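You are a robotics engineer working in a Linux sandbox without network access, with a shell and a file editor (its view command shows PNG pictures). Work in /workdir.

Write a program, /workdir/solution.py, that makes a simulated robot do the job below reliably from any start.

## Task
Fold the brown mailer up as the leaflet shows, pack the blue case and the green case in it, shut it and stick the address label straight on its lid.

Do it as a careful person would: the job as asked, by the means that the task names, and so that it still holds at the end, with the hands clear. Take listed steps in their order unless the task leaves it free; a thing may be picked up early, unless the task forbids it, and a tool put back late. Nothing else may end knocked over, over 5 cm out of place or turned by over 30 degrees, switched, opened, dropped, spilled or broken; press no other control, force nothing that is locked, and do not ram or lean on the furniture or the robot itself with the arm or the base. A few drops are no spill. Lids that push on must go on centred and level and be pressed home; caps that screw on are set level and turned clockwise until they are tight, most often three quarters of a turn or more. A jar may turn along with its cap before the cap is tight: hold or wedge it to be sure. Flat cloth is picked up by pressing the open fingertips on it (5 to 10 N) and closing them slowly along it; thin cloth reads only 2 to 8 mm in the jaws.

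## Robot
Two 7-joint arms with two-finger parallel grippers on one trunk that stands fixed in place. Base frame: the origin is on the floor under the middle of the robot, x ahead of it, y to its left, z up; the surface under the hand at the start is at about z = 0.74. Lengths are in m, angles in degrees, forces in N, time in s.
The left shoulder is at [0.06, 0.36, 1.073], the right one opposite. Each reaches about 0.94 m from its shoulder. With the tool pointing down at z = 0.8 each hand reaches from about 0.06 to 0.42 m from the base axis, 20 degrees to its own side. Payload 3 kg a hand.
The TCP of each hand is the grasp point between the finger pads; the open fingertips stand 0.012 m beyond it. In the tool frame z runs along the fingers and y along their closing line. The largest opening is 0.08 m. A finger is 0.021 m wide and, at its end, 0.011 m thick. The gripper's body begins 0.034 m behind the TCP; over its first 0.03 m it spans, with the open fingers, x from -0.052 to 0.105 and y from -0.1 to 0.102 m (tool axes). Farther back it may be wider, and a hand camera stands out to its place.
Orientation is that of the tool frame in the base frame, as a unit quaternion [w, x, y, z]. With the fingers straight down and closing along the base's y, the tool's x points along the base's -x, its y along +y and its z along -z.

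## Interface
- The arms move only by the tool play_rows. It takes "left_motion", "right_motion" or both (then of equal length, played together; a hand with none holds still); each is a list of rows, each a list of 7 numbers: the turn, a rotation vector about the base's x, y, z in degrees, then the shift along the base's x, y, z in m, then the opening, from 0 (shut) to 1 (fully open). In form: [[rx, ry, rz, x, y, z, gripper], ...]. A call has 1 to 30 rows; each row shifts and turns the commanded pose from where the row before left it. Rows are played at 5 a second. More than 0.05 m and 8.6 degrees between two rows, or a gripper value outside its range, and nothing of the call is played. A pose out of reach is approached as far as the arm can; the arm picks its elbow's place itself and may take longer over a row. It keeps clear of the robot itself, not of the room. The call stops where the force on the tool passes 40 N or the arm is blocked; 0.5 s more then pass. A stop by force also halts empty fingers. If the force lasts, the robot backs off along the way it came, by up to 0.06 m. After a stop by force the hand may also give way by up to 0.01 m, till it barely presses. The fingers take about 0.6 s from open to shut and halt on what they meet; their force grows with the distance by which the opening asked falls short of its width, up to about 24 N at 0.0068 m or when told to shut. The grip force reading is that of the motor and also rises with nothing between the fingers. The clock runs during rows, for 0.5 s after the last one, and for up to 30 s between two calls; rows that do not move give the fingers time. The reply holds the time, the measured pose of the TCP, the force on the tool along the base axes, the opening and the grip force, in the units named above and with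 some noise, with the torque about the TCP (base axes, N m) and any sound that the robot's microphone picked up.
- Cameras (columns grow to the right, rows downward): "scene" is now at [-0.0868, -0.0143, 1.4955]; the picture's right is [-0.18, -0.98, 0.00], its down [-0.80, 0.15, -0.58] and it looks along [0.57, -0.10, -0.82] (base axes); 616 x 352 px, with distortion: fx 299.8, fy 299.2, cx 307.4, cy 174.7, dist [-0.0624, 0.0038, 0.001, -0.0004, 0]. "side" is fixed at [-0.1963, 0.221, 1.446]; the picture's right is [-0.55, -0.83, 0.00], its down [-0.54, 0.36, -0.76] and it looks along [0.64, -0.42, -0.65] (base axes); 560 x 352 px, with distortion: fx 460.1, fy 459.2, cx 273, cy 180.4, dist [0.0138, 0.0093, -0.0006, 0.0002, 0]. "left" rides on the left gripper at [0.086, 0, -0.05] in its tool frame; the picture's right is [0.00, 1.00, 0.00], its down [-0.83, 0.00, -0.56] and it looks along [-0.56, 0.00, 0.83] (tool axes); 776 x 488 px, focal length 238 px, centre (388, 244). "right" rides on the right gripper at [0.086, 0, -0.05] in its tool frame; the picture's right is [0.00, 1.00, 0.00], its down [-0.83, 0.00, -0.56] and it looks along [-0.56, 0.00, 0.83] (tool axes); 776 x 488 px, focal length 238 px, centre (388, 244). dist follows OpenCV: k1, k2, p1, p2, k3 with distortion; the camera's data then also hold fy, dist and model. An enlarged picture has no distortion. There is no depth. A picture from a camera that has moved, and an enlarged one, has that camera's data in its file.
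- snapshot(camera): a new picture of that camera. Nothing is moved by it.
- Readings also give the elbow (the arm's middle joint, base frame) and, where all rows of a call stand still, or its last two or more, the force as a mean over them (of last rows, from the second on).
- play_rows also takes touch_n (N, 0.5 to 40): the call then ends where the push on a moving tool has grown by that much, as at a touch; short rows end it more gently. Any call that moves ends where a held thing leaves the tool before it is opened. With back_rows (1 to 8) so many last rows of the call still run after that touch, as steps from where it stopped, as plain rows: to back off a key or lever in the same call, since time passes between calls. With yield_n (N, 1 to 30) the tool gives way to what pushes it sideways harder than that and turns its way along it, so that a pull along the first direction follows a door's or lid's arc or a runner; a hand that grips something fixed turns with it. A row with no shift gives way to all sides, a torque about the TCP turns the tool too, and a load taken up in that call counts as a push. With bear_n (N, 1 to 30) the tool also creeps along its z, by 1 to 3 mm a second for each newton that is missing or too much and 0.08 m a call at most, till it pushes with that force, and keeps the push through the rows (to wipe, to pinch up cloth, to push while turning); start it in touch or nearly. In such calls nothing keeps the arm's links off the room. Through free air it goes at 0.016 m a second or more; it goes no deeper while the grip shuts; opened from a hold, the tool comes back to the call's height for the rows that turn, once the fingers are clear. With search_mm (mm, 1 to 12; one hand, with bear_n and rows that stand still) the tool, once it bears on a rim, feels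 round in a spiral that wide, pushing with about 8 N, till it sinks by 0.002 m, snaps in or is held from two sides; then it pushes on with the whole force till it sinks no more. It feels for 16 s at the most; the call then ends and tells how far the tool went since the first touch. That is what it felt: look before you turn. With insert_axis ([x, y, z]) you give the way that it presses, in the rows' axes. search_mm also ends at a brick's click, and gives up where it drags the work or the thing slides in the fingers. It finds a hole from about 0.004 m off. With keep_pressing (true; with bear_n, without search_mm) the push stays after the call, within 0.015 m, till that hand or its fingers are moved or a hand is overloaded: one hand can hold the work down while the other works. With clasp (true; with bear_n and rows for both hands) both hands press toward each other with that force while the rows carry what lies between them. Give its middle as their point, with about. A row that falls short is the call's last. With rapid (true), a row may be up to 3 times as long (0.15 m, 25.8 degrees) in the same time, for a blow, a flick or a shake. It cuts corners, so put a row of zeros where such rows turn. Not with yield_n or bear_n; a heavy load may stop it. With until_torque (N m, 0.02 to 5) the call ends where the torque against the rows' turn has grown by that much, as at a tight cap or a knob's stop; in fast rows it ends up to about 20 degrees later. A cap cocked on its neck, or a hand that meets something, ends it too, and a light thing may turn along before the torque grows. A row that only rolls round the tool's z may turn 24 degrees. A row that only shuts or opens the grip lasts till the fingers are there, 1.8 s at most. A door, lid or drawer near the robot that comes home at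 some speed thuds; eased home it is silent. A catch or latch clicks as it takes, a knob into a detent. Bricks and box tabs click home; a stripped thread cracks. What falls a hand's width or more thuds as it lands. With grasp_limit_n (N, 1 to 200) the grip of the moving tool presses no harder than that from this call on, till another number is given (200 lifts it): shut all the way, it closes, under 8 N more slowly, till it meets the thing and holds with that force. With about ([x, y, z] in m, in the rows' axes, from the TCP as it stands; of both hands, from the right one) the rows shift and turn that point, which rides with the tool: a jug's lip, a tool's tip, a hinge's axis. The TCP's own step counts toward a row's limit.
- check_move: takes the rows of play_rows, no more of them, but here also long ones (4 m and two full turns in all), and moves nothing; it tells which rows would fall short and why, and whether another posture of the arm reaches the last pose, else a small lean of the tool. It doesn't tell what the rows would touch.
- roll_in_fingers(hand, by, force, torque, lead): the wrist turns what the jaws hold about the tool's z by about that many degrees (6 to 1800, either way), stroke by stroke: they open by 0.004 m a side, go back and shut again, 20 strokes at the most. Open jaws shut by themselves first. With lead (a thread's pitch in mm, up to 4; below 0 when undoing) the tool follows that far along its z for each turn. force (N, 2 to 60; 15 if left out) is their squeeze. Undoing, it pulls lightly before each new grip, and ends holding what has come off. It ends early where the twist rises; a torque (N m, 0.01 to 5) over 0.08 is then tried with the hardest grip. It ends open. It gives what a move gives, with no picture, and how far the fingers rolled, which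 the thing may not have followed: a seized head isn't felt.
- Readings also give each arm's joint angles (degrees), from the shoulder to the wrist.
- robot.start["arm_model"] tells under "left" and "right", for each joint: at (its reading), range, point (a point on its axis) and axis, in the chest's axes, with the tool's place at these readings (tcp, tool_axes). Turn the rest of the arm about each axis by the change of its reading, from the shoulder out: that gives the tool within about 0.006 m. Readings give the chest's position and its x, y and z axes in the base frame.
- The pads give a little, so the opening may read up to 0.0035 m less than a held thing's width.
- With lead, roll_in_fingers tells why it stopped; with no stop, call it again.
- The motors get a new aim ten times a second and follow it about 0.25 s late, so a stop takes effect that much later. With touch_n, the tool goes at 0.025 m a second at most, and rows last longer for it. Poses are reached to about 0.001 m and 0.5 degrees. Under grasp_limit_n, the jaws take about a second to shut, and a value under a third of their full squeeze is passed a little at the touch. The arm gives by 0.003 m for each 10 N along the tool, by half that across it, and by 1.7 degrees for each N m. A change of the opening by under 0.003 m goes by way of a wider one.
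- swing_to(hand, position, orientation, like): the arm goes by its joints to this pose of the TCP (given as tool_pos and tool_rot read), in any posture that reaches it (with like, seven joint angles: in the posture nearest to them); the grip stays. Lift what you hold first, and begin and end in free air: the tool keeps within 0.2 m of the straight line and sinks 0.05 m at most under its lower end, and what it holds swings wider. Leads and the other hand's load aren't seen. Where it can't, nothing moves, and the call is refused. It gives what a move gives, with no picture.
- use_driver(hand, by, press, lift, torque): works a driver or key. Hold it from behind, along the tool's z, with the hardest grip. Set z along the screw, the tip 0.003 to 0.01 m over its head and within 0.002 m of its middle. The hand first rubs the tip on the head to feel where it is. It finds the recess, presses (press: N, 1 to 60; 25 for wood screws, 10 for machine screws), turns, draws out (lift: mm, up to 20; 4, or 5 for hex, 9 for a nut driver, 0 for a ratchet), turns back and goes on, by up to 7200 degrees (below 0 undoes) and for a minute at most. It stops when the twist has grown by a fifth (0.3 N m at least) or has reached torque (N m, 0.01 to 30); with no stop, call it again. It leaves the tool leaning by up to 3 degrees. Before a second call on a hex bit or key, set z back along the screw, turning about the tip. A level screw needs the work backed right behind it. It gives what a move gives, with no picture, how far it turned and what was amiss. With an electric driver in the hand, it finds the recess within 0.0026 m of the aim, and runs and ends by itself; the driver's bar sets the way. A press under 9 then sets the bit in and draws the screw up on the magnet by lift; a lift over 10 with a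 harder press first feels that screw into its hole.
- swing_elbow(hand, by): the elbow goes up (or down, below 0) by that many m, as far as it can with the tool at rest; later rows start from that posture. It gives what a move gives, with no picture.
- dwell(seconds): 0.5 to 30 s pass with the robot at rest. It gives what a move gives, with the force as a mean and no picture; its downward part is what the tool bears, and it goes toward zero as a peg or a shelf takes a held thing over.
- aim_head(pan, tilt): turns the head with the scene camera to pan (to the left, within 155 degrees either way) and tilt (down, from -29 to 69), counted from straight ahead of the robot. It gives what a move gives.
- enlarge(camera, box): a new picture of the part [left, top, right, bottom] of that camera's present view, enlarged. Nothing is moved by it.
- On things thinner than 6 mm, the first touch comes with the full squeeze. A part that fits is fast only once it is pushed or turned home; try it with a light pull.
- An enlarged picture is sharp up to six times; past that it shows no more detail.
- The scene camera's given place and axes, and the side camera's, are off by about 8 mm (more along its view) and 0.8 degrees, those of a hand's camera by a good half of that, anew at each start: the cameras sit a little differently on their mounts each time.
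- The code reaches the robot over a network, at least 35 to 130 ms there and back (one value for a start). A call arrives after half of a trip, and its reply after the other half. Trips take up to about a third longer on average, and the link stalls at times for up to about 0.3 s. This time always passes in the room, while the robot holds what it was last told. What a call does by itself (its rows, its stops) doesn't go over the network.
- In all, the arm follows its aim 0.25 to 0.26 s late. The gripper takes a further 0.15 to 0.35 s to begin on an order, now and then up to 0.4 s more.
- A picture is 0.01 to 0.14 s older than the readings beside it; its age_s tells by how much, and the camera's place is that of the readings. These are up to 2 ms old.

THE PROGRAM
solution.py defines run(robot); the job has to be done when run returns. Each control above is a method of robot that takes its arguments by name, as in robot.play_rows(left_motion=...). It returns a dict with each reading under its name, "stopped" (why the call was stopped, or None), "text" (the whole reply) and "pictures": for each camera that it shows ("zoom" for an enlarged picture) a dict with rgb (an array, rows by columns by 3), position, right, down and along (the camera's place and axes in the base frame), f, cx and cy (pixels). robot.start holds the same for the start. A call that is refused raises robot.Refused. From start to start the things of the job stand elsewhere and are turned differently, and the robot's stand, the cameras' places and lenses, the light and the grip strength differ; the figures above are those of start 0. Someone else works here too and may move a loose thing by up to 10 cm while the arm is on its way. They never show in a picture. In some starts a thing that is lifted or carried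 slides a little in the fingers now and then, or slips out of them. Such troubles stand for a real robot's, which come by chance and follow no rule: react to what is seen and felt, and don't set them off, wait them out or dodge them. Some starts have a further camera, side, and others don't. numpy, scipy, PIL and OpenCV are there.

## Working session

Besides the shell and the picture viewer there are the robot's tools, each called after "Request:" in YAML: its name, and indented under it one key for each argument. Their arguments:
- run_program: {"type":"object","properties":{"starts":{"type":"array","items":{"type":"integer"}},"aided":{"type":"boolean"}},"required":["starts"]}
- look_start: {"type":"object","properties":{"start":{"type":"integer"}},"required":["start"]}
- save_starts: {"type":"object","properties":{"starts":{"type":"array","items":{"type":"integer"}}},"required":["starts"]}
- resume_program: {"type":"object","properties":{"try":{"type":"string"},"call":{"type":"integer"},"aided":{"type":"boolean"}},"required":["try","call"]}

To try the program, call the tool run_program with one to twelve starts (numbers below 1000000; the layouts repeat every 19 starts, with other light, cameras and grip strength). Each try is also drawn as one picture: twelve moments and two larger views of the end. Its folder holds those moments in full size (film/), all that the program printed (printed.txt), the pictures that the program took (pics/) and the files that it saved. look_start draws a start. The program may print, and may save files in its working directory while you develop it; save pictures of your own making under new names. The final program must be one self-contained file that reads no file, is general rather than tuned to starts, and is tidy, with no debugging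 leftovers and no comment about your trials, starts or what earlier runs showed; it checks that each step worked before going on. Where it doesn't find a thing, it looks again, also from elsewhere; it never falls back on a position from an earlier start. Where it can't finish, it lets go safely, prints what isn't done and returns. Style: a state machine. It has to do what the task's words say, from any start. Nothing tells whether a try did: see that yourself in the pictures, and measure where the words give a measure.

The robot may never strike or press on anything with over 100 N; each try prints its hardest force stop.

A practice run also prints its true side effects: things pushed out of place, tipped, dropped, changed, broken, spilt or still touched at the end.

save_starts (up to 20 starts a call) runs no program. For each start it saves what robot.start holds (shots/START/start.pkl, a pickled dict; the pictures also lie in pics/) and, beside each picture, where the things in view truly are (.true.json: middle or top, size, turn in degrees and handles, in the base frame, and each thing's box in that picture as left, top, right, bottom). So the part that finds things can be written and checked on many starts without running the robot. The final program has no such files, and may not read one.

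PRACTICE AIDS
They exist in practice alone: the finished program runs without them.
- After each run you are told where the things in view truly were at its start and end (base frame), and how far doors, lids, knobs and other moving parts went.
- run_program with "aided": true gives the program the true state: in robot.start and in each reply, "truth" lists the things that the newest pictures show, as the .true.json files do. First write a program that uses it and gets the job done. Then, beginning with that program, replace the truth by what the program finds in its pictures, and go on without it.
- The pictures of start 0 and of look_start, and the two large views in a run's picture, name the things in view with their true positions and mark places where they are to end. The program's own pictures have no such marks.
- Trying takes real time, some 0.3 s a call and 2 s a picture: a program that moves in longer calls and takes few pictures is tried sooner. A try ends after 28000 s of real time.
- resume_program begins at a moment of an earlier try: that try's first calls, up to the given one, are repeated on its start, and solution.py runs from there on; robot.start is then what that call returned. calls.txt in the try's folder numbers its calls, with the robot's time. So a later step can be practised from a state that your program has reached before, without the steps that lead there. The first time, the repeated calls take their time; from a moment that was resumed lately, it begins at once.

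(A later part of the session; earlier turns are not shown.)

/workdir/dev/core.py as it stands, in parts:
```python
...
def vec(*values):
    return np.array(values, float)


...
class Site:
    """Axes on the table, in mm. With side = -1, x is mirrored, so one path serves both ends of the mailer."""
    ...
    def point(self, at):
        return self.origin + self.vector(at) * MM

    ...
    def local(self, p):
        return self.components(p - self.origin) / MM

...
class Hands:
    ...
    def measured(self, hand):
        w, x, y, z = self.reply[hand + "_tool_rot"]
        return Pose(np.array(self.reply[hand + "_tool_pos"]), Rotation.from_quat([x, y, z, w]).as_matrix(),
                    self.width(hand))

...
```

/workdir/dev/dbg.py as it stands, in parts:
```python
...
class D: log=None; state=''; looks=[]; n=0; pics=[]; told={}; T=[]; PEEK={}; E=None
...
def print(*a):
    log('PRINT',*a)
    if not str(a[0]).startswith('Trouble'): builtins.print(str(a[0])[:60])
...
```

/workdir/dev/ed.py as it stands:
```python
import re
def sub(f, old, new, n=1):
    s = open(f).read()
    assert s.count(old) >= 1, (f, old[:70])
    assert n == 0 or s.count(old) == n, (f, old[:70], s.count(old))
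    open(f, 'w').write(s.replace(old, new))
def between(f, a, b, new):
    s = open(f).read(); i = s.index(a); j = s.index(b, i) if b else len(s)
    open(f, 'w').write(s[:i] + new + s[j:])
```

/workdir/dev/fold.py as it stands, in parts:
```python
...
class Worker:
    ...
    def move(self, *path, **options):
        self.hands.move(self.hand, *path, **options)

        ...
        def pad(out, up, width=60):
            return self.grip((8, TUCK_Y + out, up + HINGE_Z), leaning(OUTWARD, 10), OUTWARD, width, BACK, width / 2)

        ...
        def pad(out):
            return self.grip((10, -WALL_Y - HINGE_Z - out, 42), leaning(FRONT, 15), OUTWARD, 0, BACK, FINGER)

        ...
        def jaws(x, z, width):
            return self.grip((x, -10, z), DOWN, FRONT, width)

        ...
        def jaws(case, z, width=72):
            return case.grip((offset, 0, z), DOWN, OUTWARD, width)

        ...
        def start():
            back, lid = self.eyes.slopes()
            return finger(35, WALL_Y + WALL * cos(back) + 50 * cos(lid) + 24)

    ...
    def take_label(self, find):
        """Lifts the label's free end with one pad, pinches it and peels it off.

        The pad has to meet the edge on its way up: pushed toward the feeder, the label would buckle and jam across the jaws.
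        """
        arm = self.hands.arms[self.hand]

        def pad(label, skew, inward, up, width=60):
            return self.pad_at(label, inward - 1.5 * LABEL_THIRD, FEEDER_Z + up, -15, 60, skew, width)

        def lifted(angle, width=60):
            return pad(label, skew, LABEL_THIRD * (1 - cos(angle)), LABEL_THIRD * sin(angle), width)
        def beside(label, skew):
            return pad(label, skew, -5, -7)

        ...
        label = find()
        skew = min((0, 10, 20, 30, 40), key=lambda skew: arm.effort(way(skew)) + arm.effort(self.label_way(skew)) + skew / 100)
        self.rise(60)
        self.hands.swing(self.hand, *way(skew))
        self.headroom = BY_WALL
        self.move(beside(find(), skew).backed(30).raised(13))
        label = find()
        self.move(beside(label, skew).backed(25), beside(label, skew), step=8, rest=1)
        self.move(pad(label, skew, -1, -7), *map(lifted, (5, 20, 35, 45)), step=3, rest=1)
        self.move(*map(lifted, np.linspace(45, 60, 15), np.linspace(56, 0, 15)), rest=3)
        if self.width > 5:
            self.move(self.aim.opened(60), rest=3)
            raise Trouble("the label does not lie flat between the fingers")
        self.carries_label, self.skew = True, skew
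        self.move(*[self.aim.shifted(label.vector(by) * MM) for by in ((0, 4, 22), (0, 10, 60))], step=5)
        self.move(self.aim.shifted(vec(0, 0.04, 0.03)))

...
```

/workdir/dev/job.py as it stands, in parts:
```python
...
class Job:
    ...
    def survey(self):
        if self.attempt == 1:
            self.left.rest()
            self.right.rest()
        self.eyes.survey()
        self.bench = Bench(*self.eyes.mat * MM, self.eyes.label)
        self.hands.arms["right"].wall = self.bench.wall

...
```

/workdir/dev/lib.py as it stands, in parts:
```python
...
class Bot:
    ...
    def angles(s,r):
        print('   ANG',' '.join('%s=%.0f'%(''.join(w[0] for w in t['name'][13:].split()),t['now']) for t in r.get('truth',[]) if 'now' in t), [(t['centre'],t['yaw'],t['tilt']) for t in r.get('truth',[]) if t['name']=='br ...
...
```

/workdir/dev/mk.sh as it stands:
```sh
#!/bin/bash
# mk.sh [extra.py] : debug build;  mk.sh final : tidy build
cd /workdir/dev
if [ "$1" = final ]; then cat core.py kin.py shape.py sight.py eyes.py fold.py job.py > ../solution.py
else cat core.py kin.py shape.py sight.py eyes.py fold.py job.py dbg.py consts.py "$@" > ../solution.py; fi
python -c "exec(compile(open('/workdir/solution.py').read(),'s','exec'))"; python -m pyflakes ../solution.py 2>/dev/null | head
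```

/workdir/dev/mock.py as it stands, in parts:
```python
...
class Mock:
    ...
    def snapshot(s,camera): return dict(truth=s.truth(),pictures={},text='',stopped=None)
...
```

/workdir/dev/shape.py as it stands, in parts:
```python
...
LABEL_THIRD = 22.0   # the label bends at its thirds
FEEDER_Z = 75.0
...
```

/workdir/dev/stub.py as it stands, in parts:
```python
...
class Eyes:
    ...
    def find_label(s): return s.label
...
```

View /tmp/m.png

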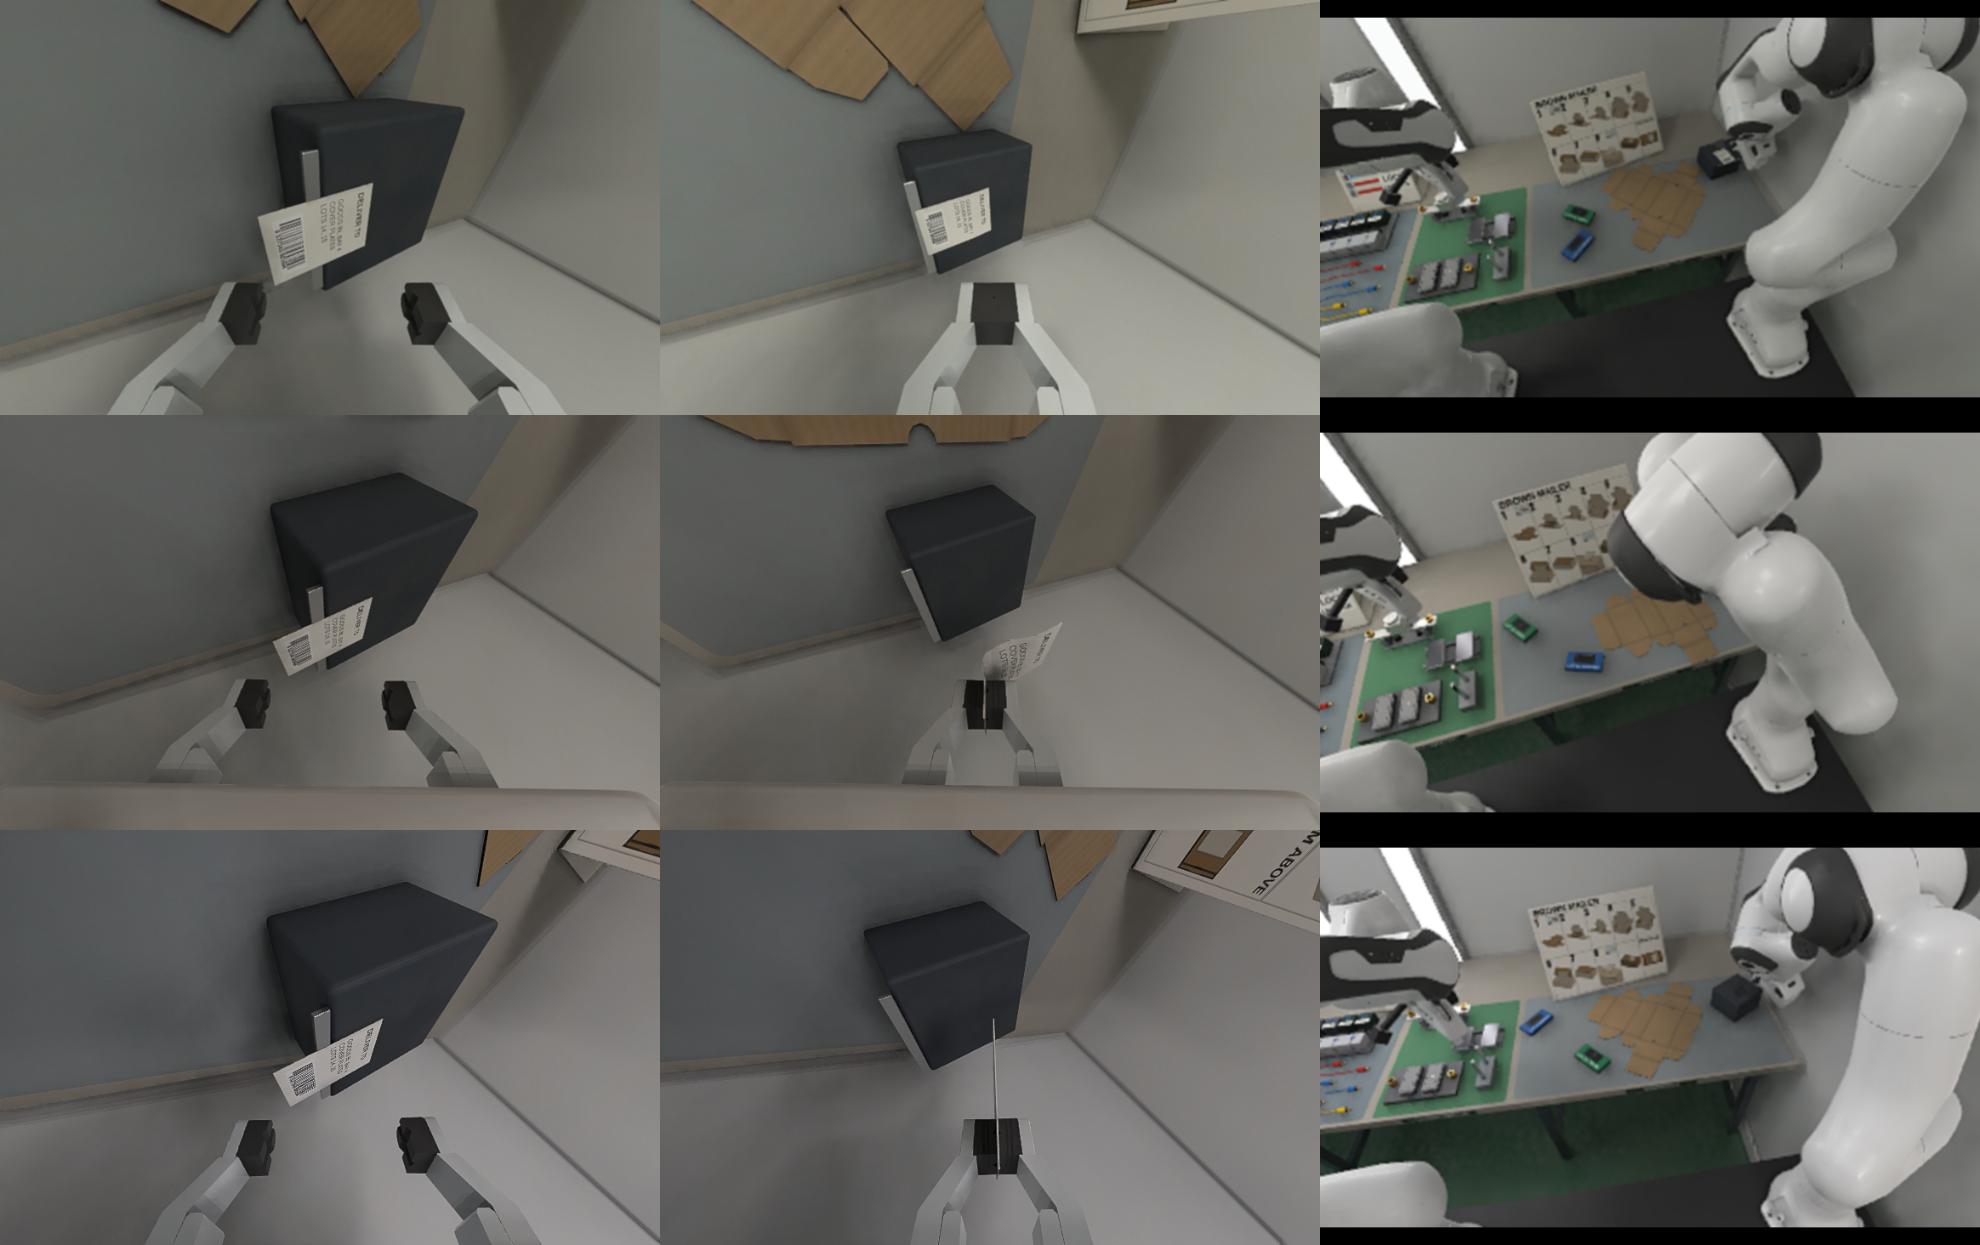

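```bash
cd /workdir/dev; cat > /tmp/e.py <<'EOF'
from ed import *
sub('fold.py','inward - 1.5 * LABEL_THIRD, FEEDER_Z + up','inward - 2 - 1.5 * LABEL_THIRD, FEEDER_Z + up')
sub('fold.py','return pad(label, skew, -5, -7)','return pad(label, skew, -4, -7)')
sub('fold.py','self.move(pad(label, skew, -1, -7), *map','self.move(pad(label, skew, 0, -7), *map')
sub('fold.py','The pad has to meet the edge on its way up: pushed toward the feeder, the label would buckle and jam across the jaws.','The pad keeps a little short and meets the edge on its way up: pushed toward the feeder, the label would buckle or slide.')
EOF
PYTHONPATH=. python /tmp/e.py
cat > e54.py <<'EOF'
def tweak(job):
    job.attempt=1; job.survey(); E=job.eyes; R=job.right; H=job.hands
    g=job.bench.ends['left']; E.site=Site(g.origin+vec(.012,0,0),-88); E.angles['back wall']=90
    b=(-3,-1.5,0,1.5,3)[int(abs(job.robot.start['left_tool_pos'][0])*1e4)%5]
    def find():
        L=E.find_label(); T=[t for t in D.T if t['name']=='address label']
        return Site(L.point((0,b+(L.local(vec(*T[0]['centre']))[1] if T else 0),0)),L.yaw)
    try: R.take_label(find)
    except Trouble as e: print('TROUBLE %s'%e)
    T=[t for t in job.robot.snapshot(camera='right')['truth'] if t['name']=='address label']; m=H.measured('right')
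    print('b%.1f sk%d w%.1f %s'%(b,R.skew,R.width,[((vec(*t['centre'])-m.p)@m.R*1000) for t in T]))
    return False
EOF
./mk.sh e54.py
```

```text
(no output)
```

Request:
run_program:
  starts: [134,119,117,133,126,128,130,132]
  aided: true

```text
start 134: the program ran to its end; ended at 43 s after 22 calls; force stops 0; side effects: order label is still touched; picture: runs/081_start134/film.png
truly, at the start (base frame, m): brown mailer middle [0.569, -0.164, 0.742], turned 41.0 degrees; case middle [0.456, 0.173, 0.748], turned 89.0 degrees; brown mailer inside top [0.566, -0.161, 0.743], turned 41.0 degrees; case middle [0.718, 0.189, 0.748], turned 48.0 degrees; address label middle [0.675, -0.398, 0.815], turned -103.0 degrees; brown mailer right lid wing middle [0.543, 0.008, 0.742], turned to -0.0 degrees (shut 90.0, open 0.0); guide pin middle [0.54, 0.365, 0.792], turned -90.0 degrees; brown mailer right back ear middle [0.597, -0.044, 0.742], turned to -0.0 degrees (shut 90.0, open 0.0); brown mailer left wall top middle [0.459, -0.259, 0.742], turned to -0.0 degrees (shut 90.0, open 0.0); brown mailer left outer wall middle [0.484, -0.238, 0.742], turned to -0.0 degrees (shut 90.0, open 0.0); brown mailer left inner wall middle [0.435, -0.28, 0.742], turned to -0.0 degrees (shut 90.0, open 0.0); guide pin middle [0.49, 0.365, 0.792], turned -90.0 degrees; brown mailer left front ear middle [0.541, -0.285, 0.742], turned to -0.0 degrees (shut 90.0, open 0.0); brown mailer left back ear middle [0.446, -0.174, 0.742], turned to 0.0 degrees (shut 90.0, open 0.0); brown mailer right inner wall middle [0.703, -0.049, 0.742], turned to -0.0 degrees (shut 90.0, open 0.0); brown mailer tuck flap middle [0.428, 0.0, 0.742], turned to 0.0 degrees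 (shut 90.0, open 0.0)
truly, at the end (base frame, m): brown mailer middle [0.569, -0.164, 0.742], turned 41.0 degrees; case middle [0.456, 0.173, 0.748], turned 89.0 degrees; brown mailer inside top [0.566, -0.161, 0.743], turned 41.0 degrees; case middle [0.718, 0.189, 0.748], turned 48.0 degrees; address label middle [0.676, -0.356, 0.891], turned -103.0 degrees; label feeder middle [0.724, -0.409, 0.777], turned -103.0 degrees; brown mailer left front ear middle [0.541, -0.285, 0.742], turned to -0.0 degrees (shut 90.0, open 0.0); brown mailer front wall middle [0.617, -0.221, 0.742], turned to -0.0 degrees (shut 90.0, open 0.0); guide pin middle [0.49, 0.365, 0.792], turned -90.0 degrees; guide pin middle [0.54, 0.365, 0.792], turned -90.0 degrees; brown mailer right front ear middle [0.692, -0.155, 0.742], turned to -0.0 degrees (shut 90.0, open 0.0); brown mailer left outer wall middle [0.484, -0.238, 0.742], turned to -0.0 degrees (shut 90.0, open 0.0); pin block middle [0.515, 0.365, 0.752], turned -90.0 degrees; brown mailer left wall top middle [0.459, -0.259, 0.742], turned to -0.0 degrees (shut 90.0, open 0.0); brown mailer left inner wall middle [0.435, -0.28, 0.742], turned to -0.0 degrees (shut 90.0, open 0.0); brown mailer right outer wall middle [0.654, -0.091, 0.742], turned to -0.0 degrees (shut 90.0, open 0.0)
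truly, parts that move: brown mailer right lid wing turns from 90 (shut) to 0 (open) degrees: -0 at the start, -0 to -0 on the way, -0 at the end; brown mailer right back ear turns from 90 (shut) to 0 (open) degrees: -0 at the start, -0 to -0 on the way, -0 at the end; brown mailer left wall top turns from 90 (shut) to 0 (open) degrees: -0 at the start, -0 to -0 on the way, -0 at the end; brown mailer left outer wall turns from 90 (shut) to 0 (open) degrees: -0 at the start, -0 to -0 on the way, -0 at the end; brown mailer left inner wall turns from 90 (shut) to 0 (open) degrees: -0 at the start, -0 to -0 on the way, -0 at the end; brown mailer left front ear turns from 90 (shut) to 0 (open) degrees: -0 at the start, -0 to -0 on the way, -0 at the end; brown mailer left back ear turns from 90 (shut) to 0 (open) degrees: 0 at the start, 0 to 0 on the way, 0 at the end; brown mailer right inner wall turns from 90 (shut) to 0 (open) degrees: -0 at the start, -0 to -0 on the way, -0 at the end
b-3.0 sk0 w0.1 [array([ 3.9, -0.9, 33.4])]

start 119: the program ran to its end; ended at 44 s after 22 calls; force stops 0; side effects: order label is still touched; picture: runs/081_start119/film.png
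truly, at the start (base frame, m): brown mailer middle [0.398, -0.176, 0.741], turned -92.0 degrees; case middle [0.599, 0.186, 0.748], turned -107.0 degrees; brown mailer inside top [0.402, -0.176, 0.743], turned -92.0 degrees; case middle [0.582, 0.045, 0.748], turned 56.0 degrees; address label middle [0.416, -0.479, 0.815], turned -68.0 degrees; label feeder middle [0.463, -0.461, 0.777], turned -68.0 degrees; brown mailer left inner wall middle [0.404, 0.0, 0.741], turned to -0.0 degrees (shut 90.0, open 0.0); brown mailer left wall top middle [0.403, -0.031, 0.741], turned to -0.0 degrees (shut 90.0, open 0.0); brown mailer right inner wall middle [0.392, -0.352, 0.741], turned to -0.0 degrees (shut 90.0, open 0.0); brown mailer left outer wall middle [0.402, -0.064, 0.741], turned to -0.0 degrees (shut 90.0, open 0.0); brown mailer right wall top middle [0.393, -0.321, 0.741], turned to -0.0 degrees (shut 90.0, open 0.0); brown mailer right back ear middle [0.468, -0.278, 0.741], turned to 0.0 degrees (shut 90.0, open 0.0); brown mailer right outer wall middle [0.395, -0.288, 0.741], turned to -0.0 degrees (shut 90.0, open 0.0); brown mailer left back ear middle [0.474, -0.079, 0.741], turned to 0.0 degrees (shut 90.0, open 0.0); brown mailer left front ear middle [0.329, -0.074, 0.741], turned to -0.0 degrees (shut 90.0, open 0.0); brown mailer right lid wing middle [0.542, -0.274, 0.741], turned to 0.0 degrees (shut 90.0, open 0.0)
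truly, at the end (base frame, m): brown mailer middle [0.398, -0.176, 0.741], turned -92.0 degrees; case middle [0.599, 0.186, 0.748], turned -107.0 degrees; brown mailer inside top [0.402, -0.176, 0.743], turned -92.0 degrees; case middle [0.582, 0.045, 0.748], turned 56.0 degrees; address label middle [0.42, -0.437, 0.896], turned -68.0 degrees; label feeder middle [0.463, -0.461, 0.777], turned -68.0 degrees; brown mailer right inner wall middle [0.392, -0.352, 0.741], turned to -0.0 degrees (shut 90.0, open 0.0); brown mailer right wall top middle [0.393, -0.321, 0.741], turned to -0.0 degrees (shut 90.0, open 0.0); guide pin middle [0.44, 0.315, 0.792], turned -90.0 degrees; guide pin middle [0.39, 0.315, 0.792], turned -90.0 degrees; brown mailer right outer wall middle [0.395, -0.288, 0.741], turned to -0.0 degrees (shut 90.0, open 0.0); brown mailer right back ear middle [0.468, -0.278, 0.741], turned to 0.0 degrees (shut 90.0, open 0.0); brown mailer right front ear middle [0.322, -0.273, 0.741], turned to -0.0 degrees (shut 90.0, open 0.0); pin block middle [0.415, 0.315, 0.752], turned -90.0 degrees; brown mailer right lid wing middle [0.542, -0.274, 0.741], turned to 0.0 degrees (shut 90.0, open 0.0); small black plate middle [0.555, 0.325, 0.76], turned -90.0 degrees
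truly, parts that move: brown mailer left inner wall turns from 90 (shut) to 0 (open) degrees: -0 at the start, -0 to -0 on the way, -0 at the end; brown mailer left wall top turns from 90 (shut) to 0 (open) degrees: -0 at the start, -0 to -0 on the way, -0 at the end; brown mailer right inner wall turns from 90 (shut) to 0 (open) degrees: -0 at the start, -0 to -0 on the way, -0 at the end; brown mailer left outer wall turns from 90 (shut) to 0 (open) degrees: -0 at the start, -0 to -0 on the way, -0 at the end; brown mailer right wall top turns from 90 (shut) to 0 (open) degrees: -0 at the start, -0 to -0 on the way, -0 at the end; brown mailer right back ear turns from 90 (shut) to 0 (open) degrees: 0 at the start, 0 to 0 on the way, 0 at the end; brown mailer right outer wall turns from 90 (shut) to 0 (open) degrees: -0 at the start, -0 to -0 on the way, -0 at the end; brown mailer left back ear turns from 90 (shut) to 0 (open) degrees: 0 at the start, 0 to 0 on the way, 0 at the end
b3.0 sk10 w0.4 [array([ 3.5, -1.5, 29. ])]

start 117: the program ran to its end; ended at 44 s after 22 calls; force stops 0; side effects: order label is still touched; picture: runs/081_start117/film.png
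truly, at the start (base frame, m): brown mailer middle [0.594, -0.087, 0.742], turned 84.0 degrees; case middle [0.479, 0.205, 0.748], turned 64.0 degrees; brown mailer inside top [0.59, -0.087, 0.743], turned 84.0 degrees; case middle [0.621, 0.231, 0.748], turned -119.0 degrees; address label middle [0.498, -0.437, 0.815], turned -54.0 degrees; small black plate middle [0.555, 0.375, 0.76], turned -90.0 degrees; guide pin middle [0.44, 0.365, 0.792], turned -90.0 degrees; brown mailer right inner wall middle [0.612, 0.088, 0.742], turned to -0.0 degrees (shut 90.0, open 0.0); brown mailer left back ear middle [0.511, -0.179, 0.742], turned to 0.0 degrees (shut 90.0, open 0.0); guide pin middle [0.39, 0.365, 0.792], turned -90.0 degrees; ribbed rest middle [0.555, 0.415, 0.748], turned -90.0 degrees; brown mailer left wall top middle [0.579, -0.232, 0.742], turned to -0.0 degrees (shut 90.0, open 0.0); brown mailer left outer wall middle [0.583, -0.199, 0.742], turned to -0.0 degrees (shut 90.0, open 0.0); brown mailer left inner wall middle [0.576, -0.263, 0.742], turned to -0.0 degrees (shut 90.0, open 0.0); brown mailer left lid wing middle [0.438, -0.165, 0.742], turned to -0.0 degrees (shut 90.0, open 0.0); brown mailer right wall top middle [0.609, 0.057, 0.742], turned to -0.0 degrees (shut 90.0, open 0.0)
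truly, at the end (base frame, m): brown mailer middle [0.594, -0.087, 0.742], turned 84.0 degrees; case middle [0.479, 0.205, 0.748], turned 64.0 degrees; brown mailer inside top [0.59, -0.087, 0.743], turned 84.0 degrees; case middle [0.621, 0.231, 0.748], turned -119.0 degrees; address label middle [0.5, -0.395, 0.895], turned -54.0 degrees; label feeder middle [0.538, -0.407, 0.777], turned -54.0 degrees; guide pin middle [0.44, 0.365, 0.792], turned -90.0 degrees; guide pin middle [0.39, 0.365, 0.792], turned -90.0 degrees; brown mailer left inner wall middle [0.576, -0.263, 0.742], turned to -0.0 degrees (shut 90.0, open 0.0); brown mailer left wall top middle [0.579, -0.232, 0.742], turned to -0.0 degrees (shut 90.0, open 0.0); pin block middle [0.415, 0.365, 0.752], turned -90.0 degrees; brown mailer left outer wall middle [0.583, -0.199, 0.742], turned to -0.0 degrees (shut 90.0, open 0.0); brown mailer left back ear middle [0.511, -0.179, 0.742], turned to 0.0 degrees (shut 90.0, open 0.0); small black plate middle [0.555, 0.375, 0.76], turned -90.0 degrees; brown mailer left lid wing middle [0.438, -0.165, 0.742], turned to -0.0 degrees (shut 90.0, open 0.0); small black plate middle [0.555, 0.455, 0.76], turned -90.0 degrees
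truly, parts that move: brown mailer right inner wall turns from 90 (shut) to 0 (open) degrees: -0 at the start, -0 to -0 on the way, -0 at the end; brown mailer left back ear turns from 90 (shut) to 0 (open) degrees: 0 at the start, 0 to 0 on the way, 0 at the end; brown mailer left wall top turns from 90 (shut) to 0 (open) degrees: -0 at the start, -0 to -0 on the way, -0 at the end; brown mailer left outer wall turns from 90 (shut) to 0 (open) degrees: -0 at the start, -0 to -0 on the way, -0 at the end; brown mailer left inner wall turns from 90 (shut) to 0 (open) degrees: -0 at the start, -0 to -0 on the way, -0 at the end; brown mailer left lid wing turns from 90 (shut) to 0 (open) degrees: -0 at the start, -0 to -0 on the way, -0 at the end; brown mailer right wall top turns from 90 (shut) to 0 (open) degrees: -0 at the start, -0 to -0 on the way, -0 at the end; brown mailer left front ear turns from 90 (shut) to 0 (open) degrees: -0 at the start, -0 to -0 on the way, -0 at the end
b1.5 sk10 w0.2 [array([ 4.8, -0.8, 28.4])]

start 133: the program ran to its end; ended at 43 s after 22 calls; force stops 0; side effects: order label is still touched; picture: runs/081_start133/film.png
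truly, at the start (base frame, m): brown mailer middle [0.468, -0.281, 0.742], turned 6.0 degrees; case middle [0.357, 0.013, 0.748], turned -111.0 degrees; brown mailer inside top [0.467, -0.277, 0.743], turned 6.0 degrees; case middle [0.529, 0.172, 0.748], turned -144.0 degrees; address label middle [0.456, -0.49, 0.815], turned -77.0 degrees; label feeder middle [0.505, -0.479, 0.777], turned -77.0 degrees; brown mailer left front ear middle [0.377, -0.365, 0.742], turned to -0.0 degrees (shut 90.0, open 0.0); brown mailer tuck flap middle [0.443, -0.066, 0.742], turned to 0.0 degrees (shut 90.0, open 0.0); brown mailer right lid wing middle [0.543, -0.125, 0.742], turned to -0.0 degrees (shut 90.0, open 0.0); brown mailer left outer wall middle [0.356, -0.294, 0.742], turned to -0.0 degrees (shut 90.0, open 0.0); brown mailer front wall middle [0.476, -0.355, 0.742], turned to -0.0 degrees (shut 90.0, open 0.0); brown mailer left wall top middle [0.324, -0.297, 0.742], turned to -0.0 degrees (shut 90.0, open 0.0); brown mailer left inner wall middle [0.292, -0.301, 0.742], turned to -0.0 degrees (shut 90.0, open 0.0); leaflet middle [0.768, -0.067, 0.873], turned -79.0 degrees; brown mailer lid middle [0.451, -0.135, 0.742], turned to -0.0 degrees (shut 90.0, open 0.0); brown mailer left back ear middle [0.361, -0.22, 0.742], turned to 0.0 degrees (shut 90.0, open 0.0)
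truly, at the end (base frame, m): brown mailer middle [0.468, -0.281, 0.742], turned 6.0 degrees; case middle [0.357, 0.013, 0.748], turned -111.0 degrees; brown mailer inside top [0.467, -0.277, 0.743], turned 6.0 degrees; case middle [0.529, 0.172, 0.748], turned -144.0 degrees; address label middle [0.457, -0.452, 0.895], turned -78.0 degrees; label feeder middle [0.505, -0.479, 0.777], turned -78.0 degrees; brown mailer front wall middle [0.476, -0.355, 0.742], turned to -0.0 degrees (shut 90.0, open 0.0); brown mailer left front ear middle [0.377, -0.365, 0.742], turned to -0.0 degrees (shut 90.0, open 0.0); guide pin middle [0.39, 0.315, 0.792], turned -90.0 degrees; guide pin middle [0.34, 0.315, 0.792], turned -90.0 degrees; brown mailer right front ear middle [0.575, -0.342, 0.742], turned to -0.0 degrees (shut 90.0, open 0.0); brown mailer left outer wall middle [0.356, -0.294, 0.742], turned to -0.0 degrees (shut 90.0, open 0.0); brown mailer left wall top middle [0.324, -0.297, 0.742], turned to -0.0 degrees (shut 90.0, open 0.0); small black plate middle [0.505, 0.325, 0.76], turned -90.0 degrees; brown mailer left inner wall middle [0.292, -0.301, 0.742], turned to -0.0 degrees (shut 90.0, open 0.0); pin block middle [0.365, 0.315, 0.752], turned -90.0 degrees
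truly, parts that move: brown mailer left front ear turns from 90 (shut) to 0 (open) degrees: -0 at the start, -0 to -0 on the way, -0 at the end; brown mailer tuck flap turns from 90 (shut) to 0 (open) degrees: 0 at the start, 0 to 0 on the way, 0 at the end; brown mailer right lid wing turns from 90 (shut) to 0 (open) degrees: -0 at the start, -0 to -0 on the way, -0 at the end; brown mailer left outer wall turns from 90 (shut) to 0 (open) degrees: -0 at the start, -0 to -0 on the way, -0 at the end; brown mailer front wall turns from 90 (shut) to 0 (open) degrees: -0 at the start, -0 to -0 on the way, -0 at the end; brown mailer left wall top turns from 90 (shut) to 0 (open) degrees: -0 at the start, -0 to -0 on the way, -0 at the end; brown mailer left inner wall turns from 90 (shut) to 0 (open) degrees: -0 at the start, -0 to -0 on the way, -0 at the end; brown mailer lid turns from 90 (shut) to 0 (open) degrees: -0 at the start, -0 to -0 on the way, -0 at the end
b-1.5 sk20 w0.4 [array([ 6.4, -0.4, 29.9])]

start 126: the program ran to its end; ended at 43 s after 22 calls; force stops 0; side effects: order label is still touched; picture: runs/081_start126/film.png
truly, at the start (base frame, m): brown mailer middle [0.627, -0.158, 0.742], turned -30.0 degrees; case middle [0.696, 0.238, 0.748], turned -43.0 degrees; brown mailer inside top [0.629, -0.155, 0.743], turned -30.0 degrees; case middle [0.522, 0.068, 0.748], turned -137.0 degrees; address label middle [0.625, -0.434, 0.815], turned -60.0 degrees; label feeder middle [0.668, -0.409, 0.777], turned -60.0 degrees; brown mailer front wall middle [0.59, -0.222, 0.742], turned to -0.0 degrees (shut 90.0, open 0.0); brown mailer right front ear middle [0.676, -0.272, 0.742], turned to -0.0 degrees (shut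 90.0, open 0.0); brown mailer left front ear middle [0.504, -0.171, 0.742], turned to -0.0 degrees (shut 90.0, open 0.0); brown mailer right outer wall middle [0.724, -0.215, 0.742], turned to -0.0 degrees (shut 90.0, open 0.0); brown mailer left outer wall middle [0.53, -0.101, 0.742], turned to -0.0 degrees (shut 90.0, open 0.0); brown mailer right wall top middle [0.752, -0.232, 0.742], turned to -0.0 degrees (shut 90.0, open 0.0); brown mailer left wall top middle [0.502, -0.085, 0.742], turned to -0.0 degrees (shut 90.0, open 0.0); brown mailer right inner wall middle [0.779, -0.248, 0.742], turned to -0.0 degrees (shut 90.0, open 0.0); guide pin middle [0.54, 0.365, 0.792], turned -90.0 degrees; brown mailer back wall middle [0.665, -0.094, 0.742], turned to -0.1 degrees (shut 90.0, open 0.0)
truly, at the end (base frame, m): brown mailer middle [0.627, -0.158, 0.742], turned -30.0 degrees; case middle [0.696, 0.238, 0.748], turned -43.0 degrees; brown mailer inside top [0.629, -0.155, 0.743], turned -30.0 degrees; case middle [0.522, 0.068, 0.748], turned -137.0 degrees; address label middle [0.626, -0.394, 0.899], turned -59.0 degrees; label feeder middle [0.668, -0.409, 0.777], turned -60.0 degrees; brown mailer right front ear middle [0.676, -0.272, 0.742], turned to -0.0 degrees (shut 90.0, open 0.0); guide pin middle [0.49, 0.365, 0.792], turned -90.0 degrees; brown mailer front wall middle [0.59, -0.222, 0.742], turned to -0.0 degrees (shut 90.0, open 0.0); guide pin middle [0.54, 0.365, 0.792], turned -90.0 degrees; brown mailer right outer wall middle [0.724, -0.215, 0.742], turned to -0.0 degrees (shut 90.0, open 0.0); brown mailer right wall top middle [0.752, -0.232, 0.742], turned to -0.0 degrees (shut 90.0, open 0.0); pin block middle [0.515, 0.365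, 0.752], turned -90.0 degrees; brown mailer right inner wall middle [0.779, -0.248, 0.742], turned to -0.0 degrees (shut 90.0, open 0.0); brown mailer left front ear middle [0.504, -0.171, 0.742], turned to -0.0 degrees (shut 90.0, open 0.0); brown mailer right back ear middle [0.75, -0.146, 0.742], turned to -0.0 degrees (shut 90.0, open 0.0)
truly, parts that move: brown mailer front wall turns from 90 (shut) to 0 (open) degrees: -0 at the start, -0 to -0 on the way, -0 at the end; brown mailer right front ear turns from 90 (shut) to 0 (open) degrees: -0 at the start, -0 to -0 on the way, -0 at the end; brown mailer left front ear turns from 90 (shut) to 0 (open) degrees: -0 at the start, -0 to -0 on the way, -0 at the end; brown mailer right outer wall turns from 90 (shut) to 0 (open) degrees: -0 at the start, -0 to -0 on the way, -0 at the end; brown mailer left outer wall turns from 90 (shut) to 0 (open) degrees: -0 at the start, -0 to -0 on the way, -0 at the end; brown mailer right wall top turns from 90 (shut) to 0 (open) degrees: -0 at the start, -0 to -0 on the way, -0 at the end; brown mailer left wall top turns from 90 (shut) to 0 (open) degrees: -0 at the start, -0 to -0 on the way, -0 at the end; brown mailer right inner wall turns from 90 (shut) to 0 (open) degrees: -0 at the start, -0 to -0 on the way, -0 at the end
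b1.5 sk20 w0.4 [array([ 5.6, -0.2, 25.2])]

start 128: the program ran to its end; ended at 44 s after 22 calls; force stops 0; side effects: order label is still touched; picture: runs/081_start128/film.png
truly, at the start (base frame, m): brown mailer middle [0.484, -0.229, 0.742], turned -41.0 degrees; case middle [0.378, 0.09, 0.748], turned -46.0 degrees; brown mailer inside top [0.486, -0.226, 0.743], turned -41.0 degrees; case middle [0.495, 0.079, 0.748], turned -124.0 degrees; address label middle [0.551, -0.466, 0.815], turned -80.0 degrees; leaflet middle [0.781, -0.055, 0.873], turned -76.0 degrees; brown mailer tuck flap middle [0.627, -0.067, 0.742], turned to -0.0 degrees (shut 90.0, open 0.0); brown mailer front wall middle [0.434, -0.285, 0.742], turned to -0.0 degrees (shut 90.0, open 0.0); brown mailer right front ear middle [0.51, -0.35, 0.742], turned to -0.0 degrees (shut 90.0, open 0.0); brown mailer left front ear middle [0.361, -0.218, 0.742], turned to 0.0 degrees (shut 90.0, open 0.0); brown mailer lid middle [0.581, -0.119, 0.742], turned to 0.0 degrees (shut 90.0, open 0.0); brown mailer right outer wall middle [0.568, -0.304, 0.742], turned to 0.1 degrees (shut 90.0, open 0.0); brown mailer left lid wing middle [0.511, -0.058, 0.742], turned to 0.2 degrees (shut 90.0, open 0.0); brown mailer left outer wall middle [0.399, -0.155, 0.742], turned to 0.0 degrees (shut 90.0, open 0.0); brown mailer right wall top middle [0.592, -0.325, 0.742], turned to 0.0 degrees (shut 90.0, open 0.0); brown mailer right lid wing middle [0.65, -0.181, 0.742], turned to -0.0 degrees (shut 90.0, open 0.0)
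truly, at the end (base frame, m): brown mailer middle [0.484, -0.229, 0.742], turned -41.0 degrees; case middle [0.378, 0.09, 0.748], turned -46.0 degrees; brown mailer inside top [0.486, -0.226, 0.743], turned -41.0 degrees; case middle [0.495, 0.079, 0.748], turned -124.0 degrees; address label middle [0.553, -0.427, 0.895], turned -80.0 degrees; label feeder middle [0.6, -0.457, 0.777], turned -80.0 degrees; brown mailer right front ear middle [0.51, -0.35, 0.742], turned to -0.0 degrees (shut 90.0, open 0.0); brown mailer right inner wall middle [0.616, -0.346, 0.742], turned to 0.0 degrees (shut 90.0, open 0.0); brown mailer right wall top middle [0.592, -0.325, 0.742], turned to 0.0 degrees (shut 90.0, open 0.0); brown mailer right outer wall middle [0.568, -0.304, 0.742], turned to 0.1 degrees (shut 90.0, open 0.0); guide pin middle [0.39, 0.315, 0.792], turned -90.0 degrees; guide pin middle [0.34, 0.315, 0.792], turned -90.0 degrees; brown mailer front wall middle [0.434, -0.285, 0.742], turned to -0.0 degrees (shut 90.0, open 0.0); brown mailer right back ear middle [0.606, -0.241, 0.742], turned to -0.0 degrees (shut 90.0, open 0.0); small black plate middle [0.505, 0.325, 0.76], turned -90.0 degrees; pin block middle [0.365, 0.315, 0.752], turned -90.0 degrees
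truly, parts that move: brown mailer tuck flap turns from 90 (shut) to 0 (open) degrees: -0 at the start, -0 to -0 on the way, -0 at the end; brown mailer front wall turns from 90 (shut) to 0 (open) degrees: -0 at the start, -0 to -0 on the way, -0 at the end; brown mailer right front ear turns from 90 (shut) to 0 (open) degrees: -0 at the start, -0 to -0 on the way, -0 at the end; brown mailer left front ear turns from 90 (shut) to 0 (open) degrees: 0 at the start, 0 to 0 on the way, 0 at the end; brown mailer lid turns from 90 (shut) to 0 (open) degrees: 0 at the start, 0 to 0 on the way, 0 at the end; brown mailer right outer wall turns from 90 (shut) to 0 (open) degrees: 0.1 at the start, 0.1 to 0.1 on the way, 0.1 at the end; brown mailer left lid wing turns from 90 (shut) to 0 (open) degrees: 0.2 at the start, 0.2 to 0.2 on the way, 0.2 at the end; brown mailer left outer wall turns from 90 (shut) to 0 (open) degrees: 0 at the start, 0 to 0 on the way, 0 at the end
b-1.5 sk0 w0.5 [array([ 0.8, -0.9, 30.7])]

start 130: the program ran to its end; ended at 44 s after 22 calls; force stops 0; side effects: order label is still touched; picture: runs/081_start130/film.png
truly, at the start (base frame, m): brown mailer middle [0.612, -0.153, 0.742], turned -59.0 degrees; case middle [0.623, 0.162, 0.748], turned -140.0 degrees; brown mailer inside top [0.615, -0.151, 0.743], turned -59.0 degrees; case middle [0.512, 0.279, 0.748], turned 19.0 degrees; address label middle [0.496, -0.403, 0.815], turned -59.0 degrees; brown mailer left lid wing middle [0.689, 0.003, 0.742], turned to -0.0 degrees (shut 90.0, open 0.0); label feeder middle [0.539, -0.377, 0.777], turned -59.0 degrees; brown mailer front wall middle [0.548, -0.192, 0.742], turned to -0.0 degrees (shut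 90.0, open 0.0); brown mailer left back ear middle [0.622, -0.03, 0.742], turned to 0.0 degrees (shut 90.0, open 0.0); brown mailer left inner wall middle [0.52, -0.002, 0.742], turned to -0.0 degrees (shut 90.0, open 0.0); brown mailer left front ear middle [0.498, -0.106, 0.742], turned to -0.0 degrees (shut 90.0, open 0.0); brown mailer left wall top middle [0.536, -0.029, 0.742], turned to -0.0 degrees (shut 90.0, open 0.0); guide pin middle [0.54, 0.365, 0.792], turned -90.0 degrees; brown mailer right front ear middle [0.601, -0.276, 0.742], turned to -0.0 degrees (shut 90.0, open 0.0); brown mailer left outer wall middle [0.553, -0.057, 0.742], turned to -0.0 degrees (shut 90.0, open 0.0); guide pin middle [0.49, 0.365, 0.792], turned -90.0 degrees
truly, at the end (base frame, m): brown mailer middle [0.612, -0.153, 0.742], turned -59.0 degrees; case middle [0.623, 0.162, 0.748], turned -140.0 degrees; brown mailer inside top [0.615, -0.151, 0.743], turned -59.0 degrees; case middle [0.512, 0.279, 0.748], turned 19.0 degrees; address label middle [0.497, -0.361, 0.893], turned -59.0 degrees; label feeder middle [0.539, -0.377, 0.777], turned -59.0 degrees; brown mailer right front ear middle [0.601, -0.276, 0.742], turned to -0.0 degrees (shut 90.0, open 0.0); guide pin middle [0.49, 0.365, 0.792], turned -90.0 degrees; guide pin middle [0.54, 0.365, 0.792], turned -90.0 degrees; brown mailer front wall middle [0.548, -0.192, 0.742], turned to -0.0 degrees (shut 90.0, open 0.0); pin block middle [0.515, 0.365, 0.752], turned -90.0 degrees; brown mailer right outer wall middle [0.67, -0.249, 0.742], turned to -0.0 degrees (shut 90.0, open 0.0); brown mailer right wall top middle [0.687, -0.277, 0.742], turned to -0.0 degrees (shut 90.0, open 0.0); brown mailer right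 inner wall middle [0.703, -0.304, 0.742], turned to -0.0 degrees (shut 90.0, open 0.0); brown mailer left front ear middle [0.498, -0.106, 0.742], turned to -0.0 degrees (shut 90.0, open 0.0); brown mailer right back ear middle [0.726, -0.2, 0.742], turned to -0.0 degrees (shut 90.0, open 0.0)
truly, parts that move: brown mailer left lid wing turns from 90 (shut) to 0 (open) degrees: -0 at the start, -0 to -0 on the way, -0 at the end; brown mailer front wall turns from 90 (shut) to 0 (open) degrees: -0 at the start, -0 to -0 on the way, -0 at the end; brown mailer left back ear turns from 90 (shut) to 0 (open) degrees: 0 at the start, 0 to 0 on the way, 0 at the end; brown mailer left inner wall turns from 90 (shut) to 0 (open) degrees: -0 at the start, -0 to -0 on the way, -0 at the end; brown mailer left front ear turns from 90 (shut) to 0 (open) degrees: -0 at the start, -0 to -0 on the way, -0 at the end; brown mailer left wall top turns from 90 (shut) to 0 (open) degrees: -0 at the start, -0 to -0 on the way, -0 at the end; brown mailer right front ear turns from 90 (shut) to 0 (open) degrees: -0 at the start, -0 to -0 on the way, -0 at the end; brown mailer left outer wall turns from 90 (shut) to 0 (open) degrees: -0 at the start, -0 to -0 on the way, -0 at the end
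b-1.5 sk10 w0.5 [array([ 6.1, -0.1, 31.4])]

start 132: the program ran to its end; ended at 43 s after 22 calls; force stops 0; side effects: order label is still touched; picture: runs/081_start132/film.png
truly, at the start (base frame, m): brown mailer middle [0.506, -0.101, 0.742], turned -84.0 degrees; case middle [0.502, 0.146, 0.748], turned 5.0 degrees; brown mailer inside top [0.51, -0.1, 0.743], turned -84.0 degrees; case middle [0.658, 0.142, 0.748], turned 80.0 degrees; address label middle [0.629, -0.439, 0.815], turned -58.0 degrees; label feeder middle [0.672, -0.413, 0.777], turned -58.0 degrees; brown mailer right inner wall middle [0.523, -0.276, 0.742], turned to -0.0 degrees (shut 90.0, open 0.0); brown mailer right wall top middle [0.52, -0.245, 0.742], turned to -0.0 degrees (shut 90.0, open 0.0); brown mailer left lid wing middle [0.642, 0.006, 0.742], turned to -0.0 degrees (shut 90.0, open 0.0); brown mailer right outer wall middle [0.517, -0.213, 0.742], turned to -0.0 degrees (shut 90.0, open 0.0); brown mailer left back ear middle [0.568, 0.005, 0.742], turned to 0.0 degrees (shut 90.0, open 0.0); brown mailer right back ear middle [0.588, -0.193, 0.742], turned to -0.0 degrees (shut 90.0, open 0.0); brown mailer left inner wall middle [0.488, 0.075, 0.742], turned to -0.0 degrees (shut 90.0, open 0.0); brown mailer right front ear middle [0.443, -0.207, 0.742], turned to -0.0 degrees (shut 90.0, open 0.0); brown mailer left wall top middle [0.491, 0.043, 0.742], turned to -0.0 degrees (shut 90.0, open 0.0); guide pin middle [0.54, 0.365, 0.792], turned -90.0 degrees
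truly, at the end (base frame, m): brown mailer middle [0.506, -0.101, 0.742], turned -84.0 degrees; case middle [0.502, 0.146, 0.748], turned 5.0 degrees; brown mailer inside top [0.51, -0.1, 0.743], turned -84.0 degrees; case middle [0.658, 0.142, 0.748], turned 80.0 degrees; address label middle [0.628, -0.4, 0.896], turned -58.0 degrees; label feeder middle [0.672, -0.413, 0.777], turned -58.0 degrees; brown mailer right inner wall middle [0.523, -0.276, 0.742], turned to -0.0 degrees (shut 90.0, open 0.0); guide pin middle [0.49, 0.365, 0.792], turned -90.0 degrees; guide pin middle [0.54, 0.365, 0.792], turned -90.0 degrees; brown mailer right wall top middle [0.52, -0.245, 0.742], turned to -0.0 degrees (shut 90.0, open 0.0); brown mailer right back ear middle [0.588, -0.193, 0.742], turned to -0.0 degrees (shut 90.0, open 0.0); brown mailer right outer wall middle [0.517, -0.213, 0.742], turned to -0.0 degrees (shut 90.0, open 0.0); pin block middle [0.515, 0.365, 0.752], turned -90.0 degrees; brown mailer right lid wing middle [0.661, -0.179, 0.742], turned to -0.0 degrees (shut 90.0, open 0.0); brown mailer right front ear middle [0.443, -0.207, 0.742], turned to -0.0 degrees (shut 90.0, open 0.0); small black plate middle [0.655, 0.375, 0.76], turned -90.0 degrees
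truly, parts that move: brown mailer right inner wall turns from 90 (shut) to 0 (open) degrees: -0 at the start, -0 to -0 on the way, -0 at the end; brown mailer right wall top turns from 90 (shut) to 0 (open) degrees: -0 at the start, -0 to -0 on the way, -0 at the end; brown mailer left lid wing turns from 90 (shut) to 0 (open) degrees: -0 at the start, -0 to -0 on the way, -0 at the end; brown mailer right outer wall turns from 90 (shut) to 0 (open) degrees: -0 at the start, -0 to -0 on the way, -0 at the end; brown mailer left back ear turns from 90 (shut) to 0 (open) degrees: 0 at the start, 0 to 0 on the way, 0 at the end; brown mailer right back ear turns from 90 (shut) to 0 (open) degrees: -0 at the start, -0 to -0 on the way, -0 at the end; brown mailer left inner wall turns from 90 (shut) to 0 (open) degrees: -0 at the start, -0 to -0 on the way, -0 at the end; brown mailer right front ear turns from 90 (shut) to 0 (open) degrees: -0 at the start, -0 to -0 on the way, -0 at the end
b0.0 sk20 w0.0 [array([ 5. , -0.9, 29.5])]
```

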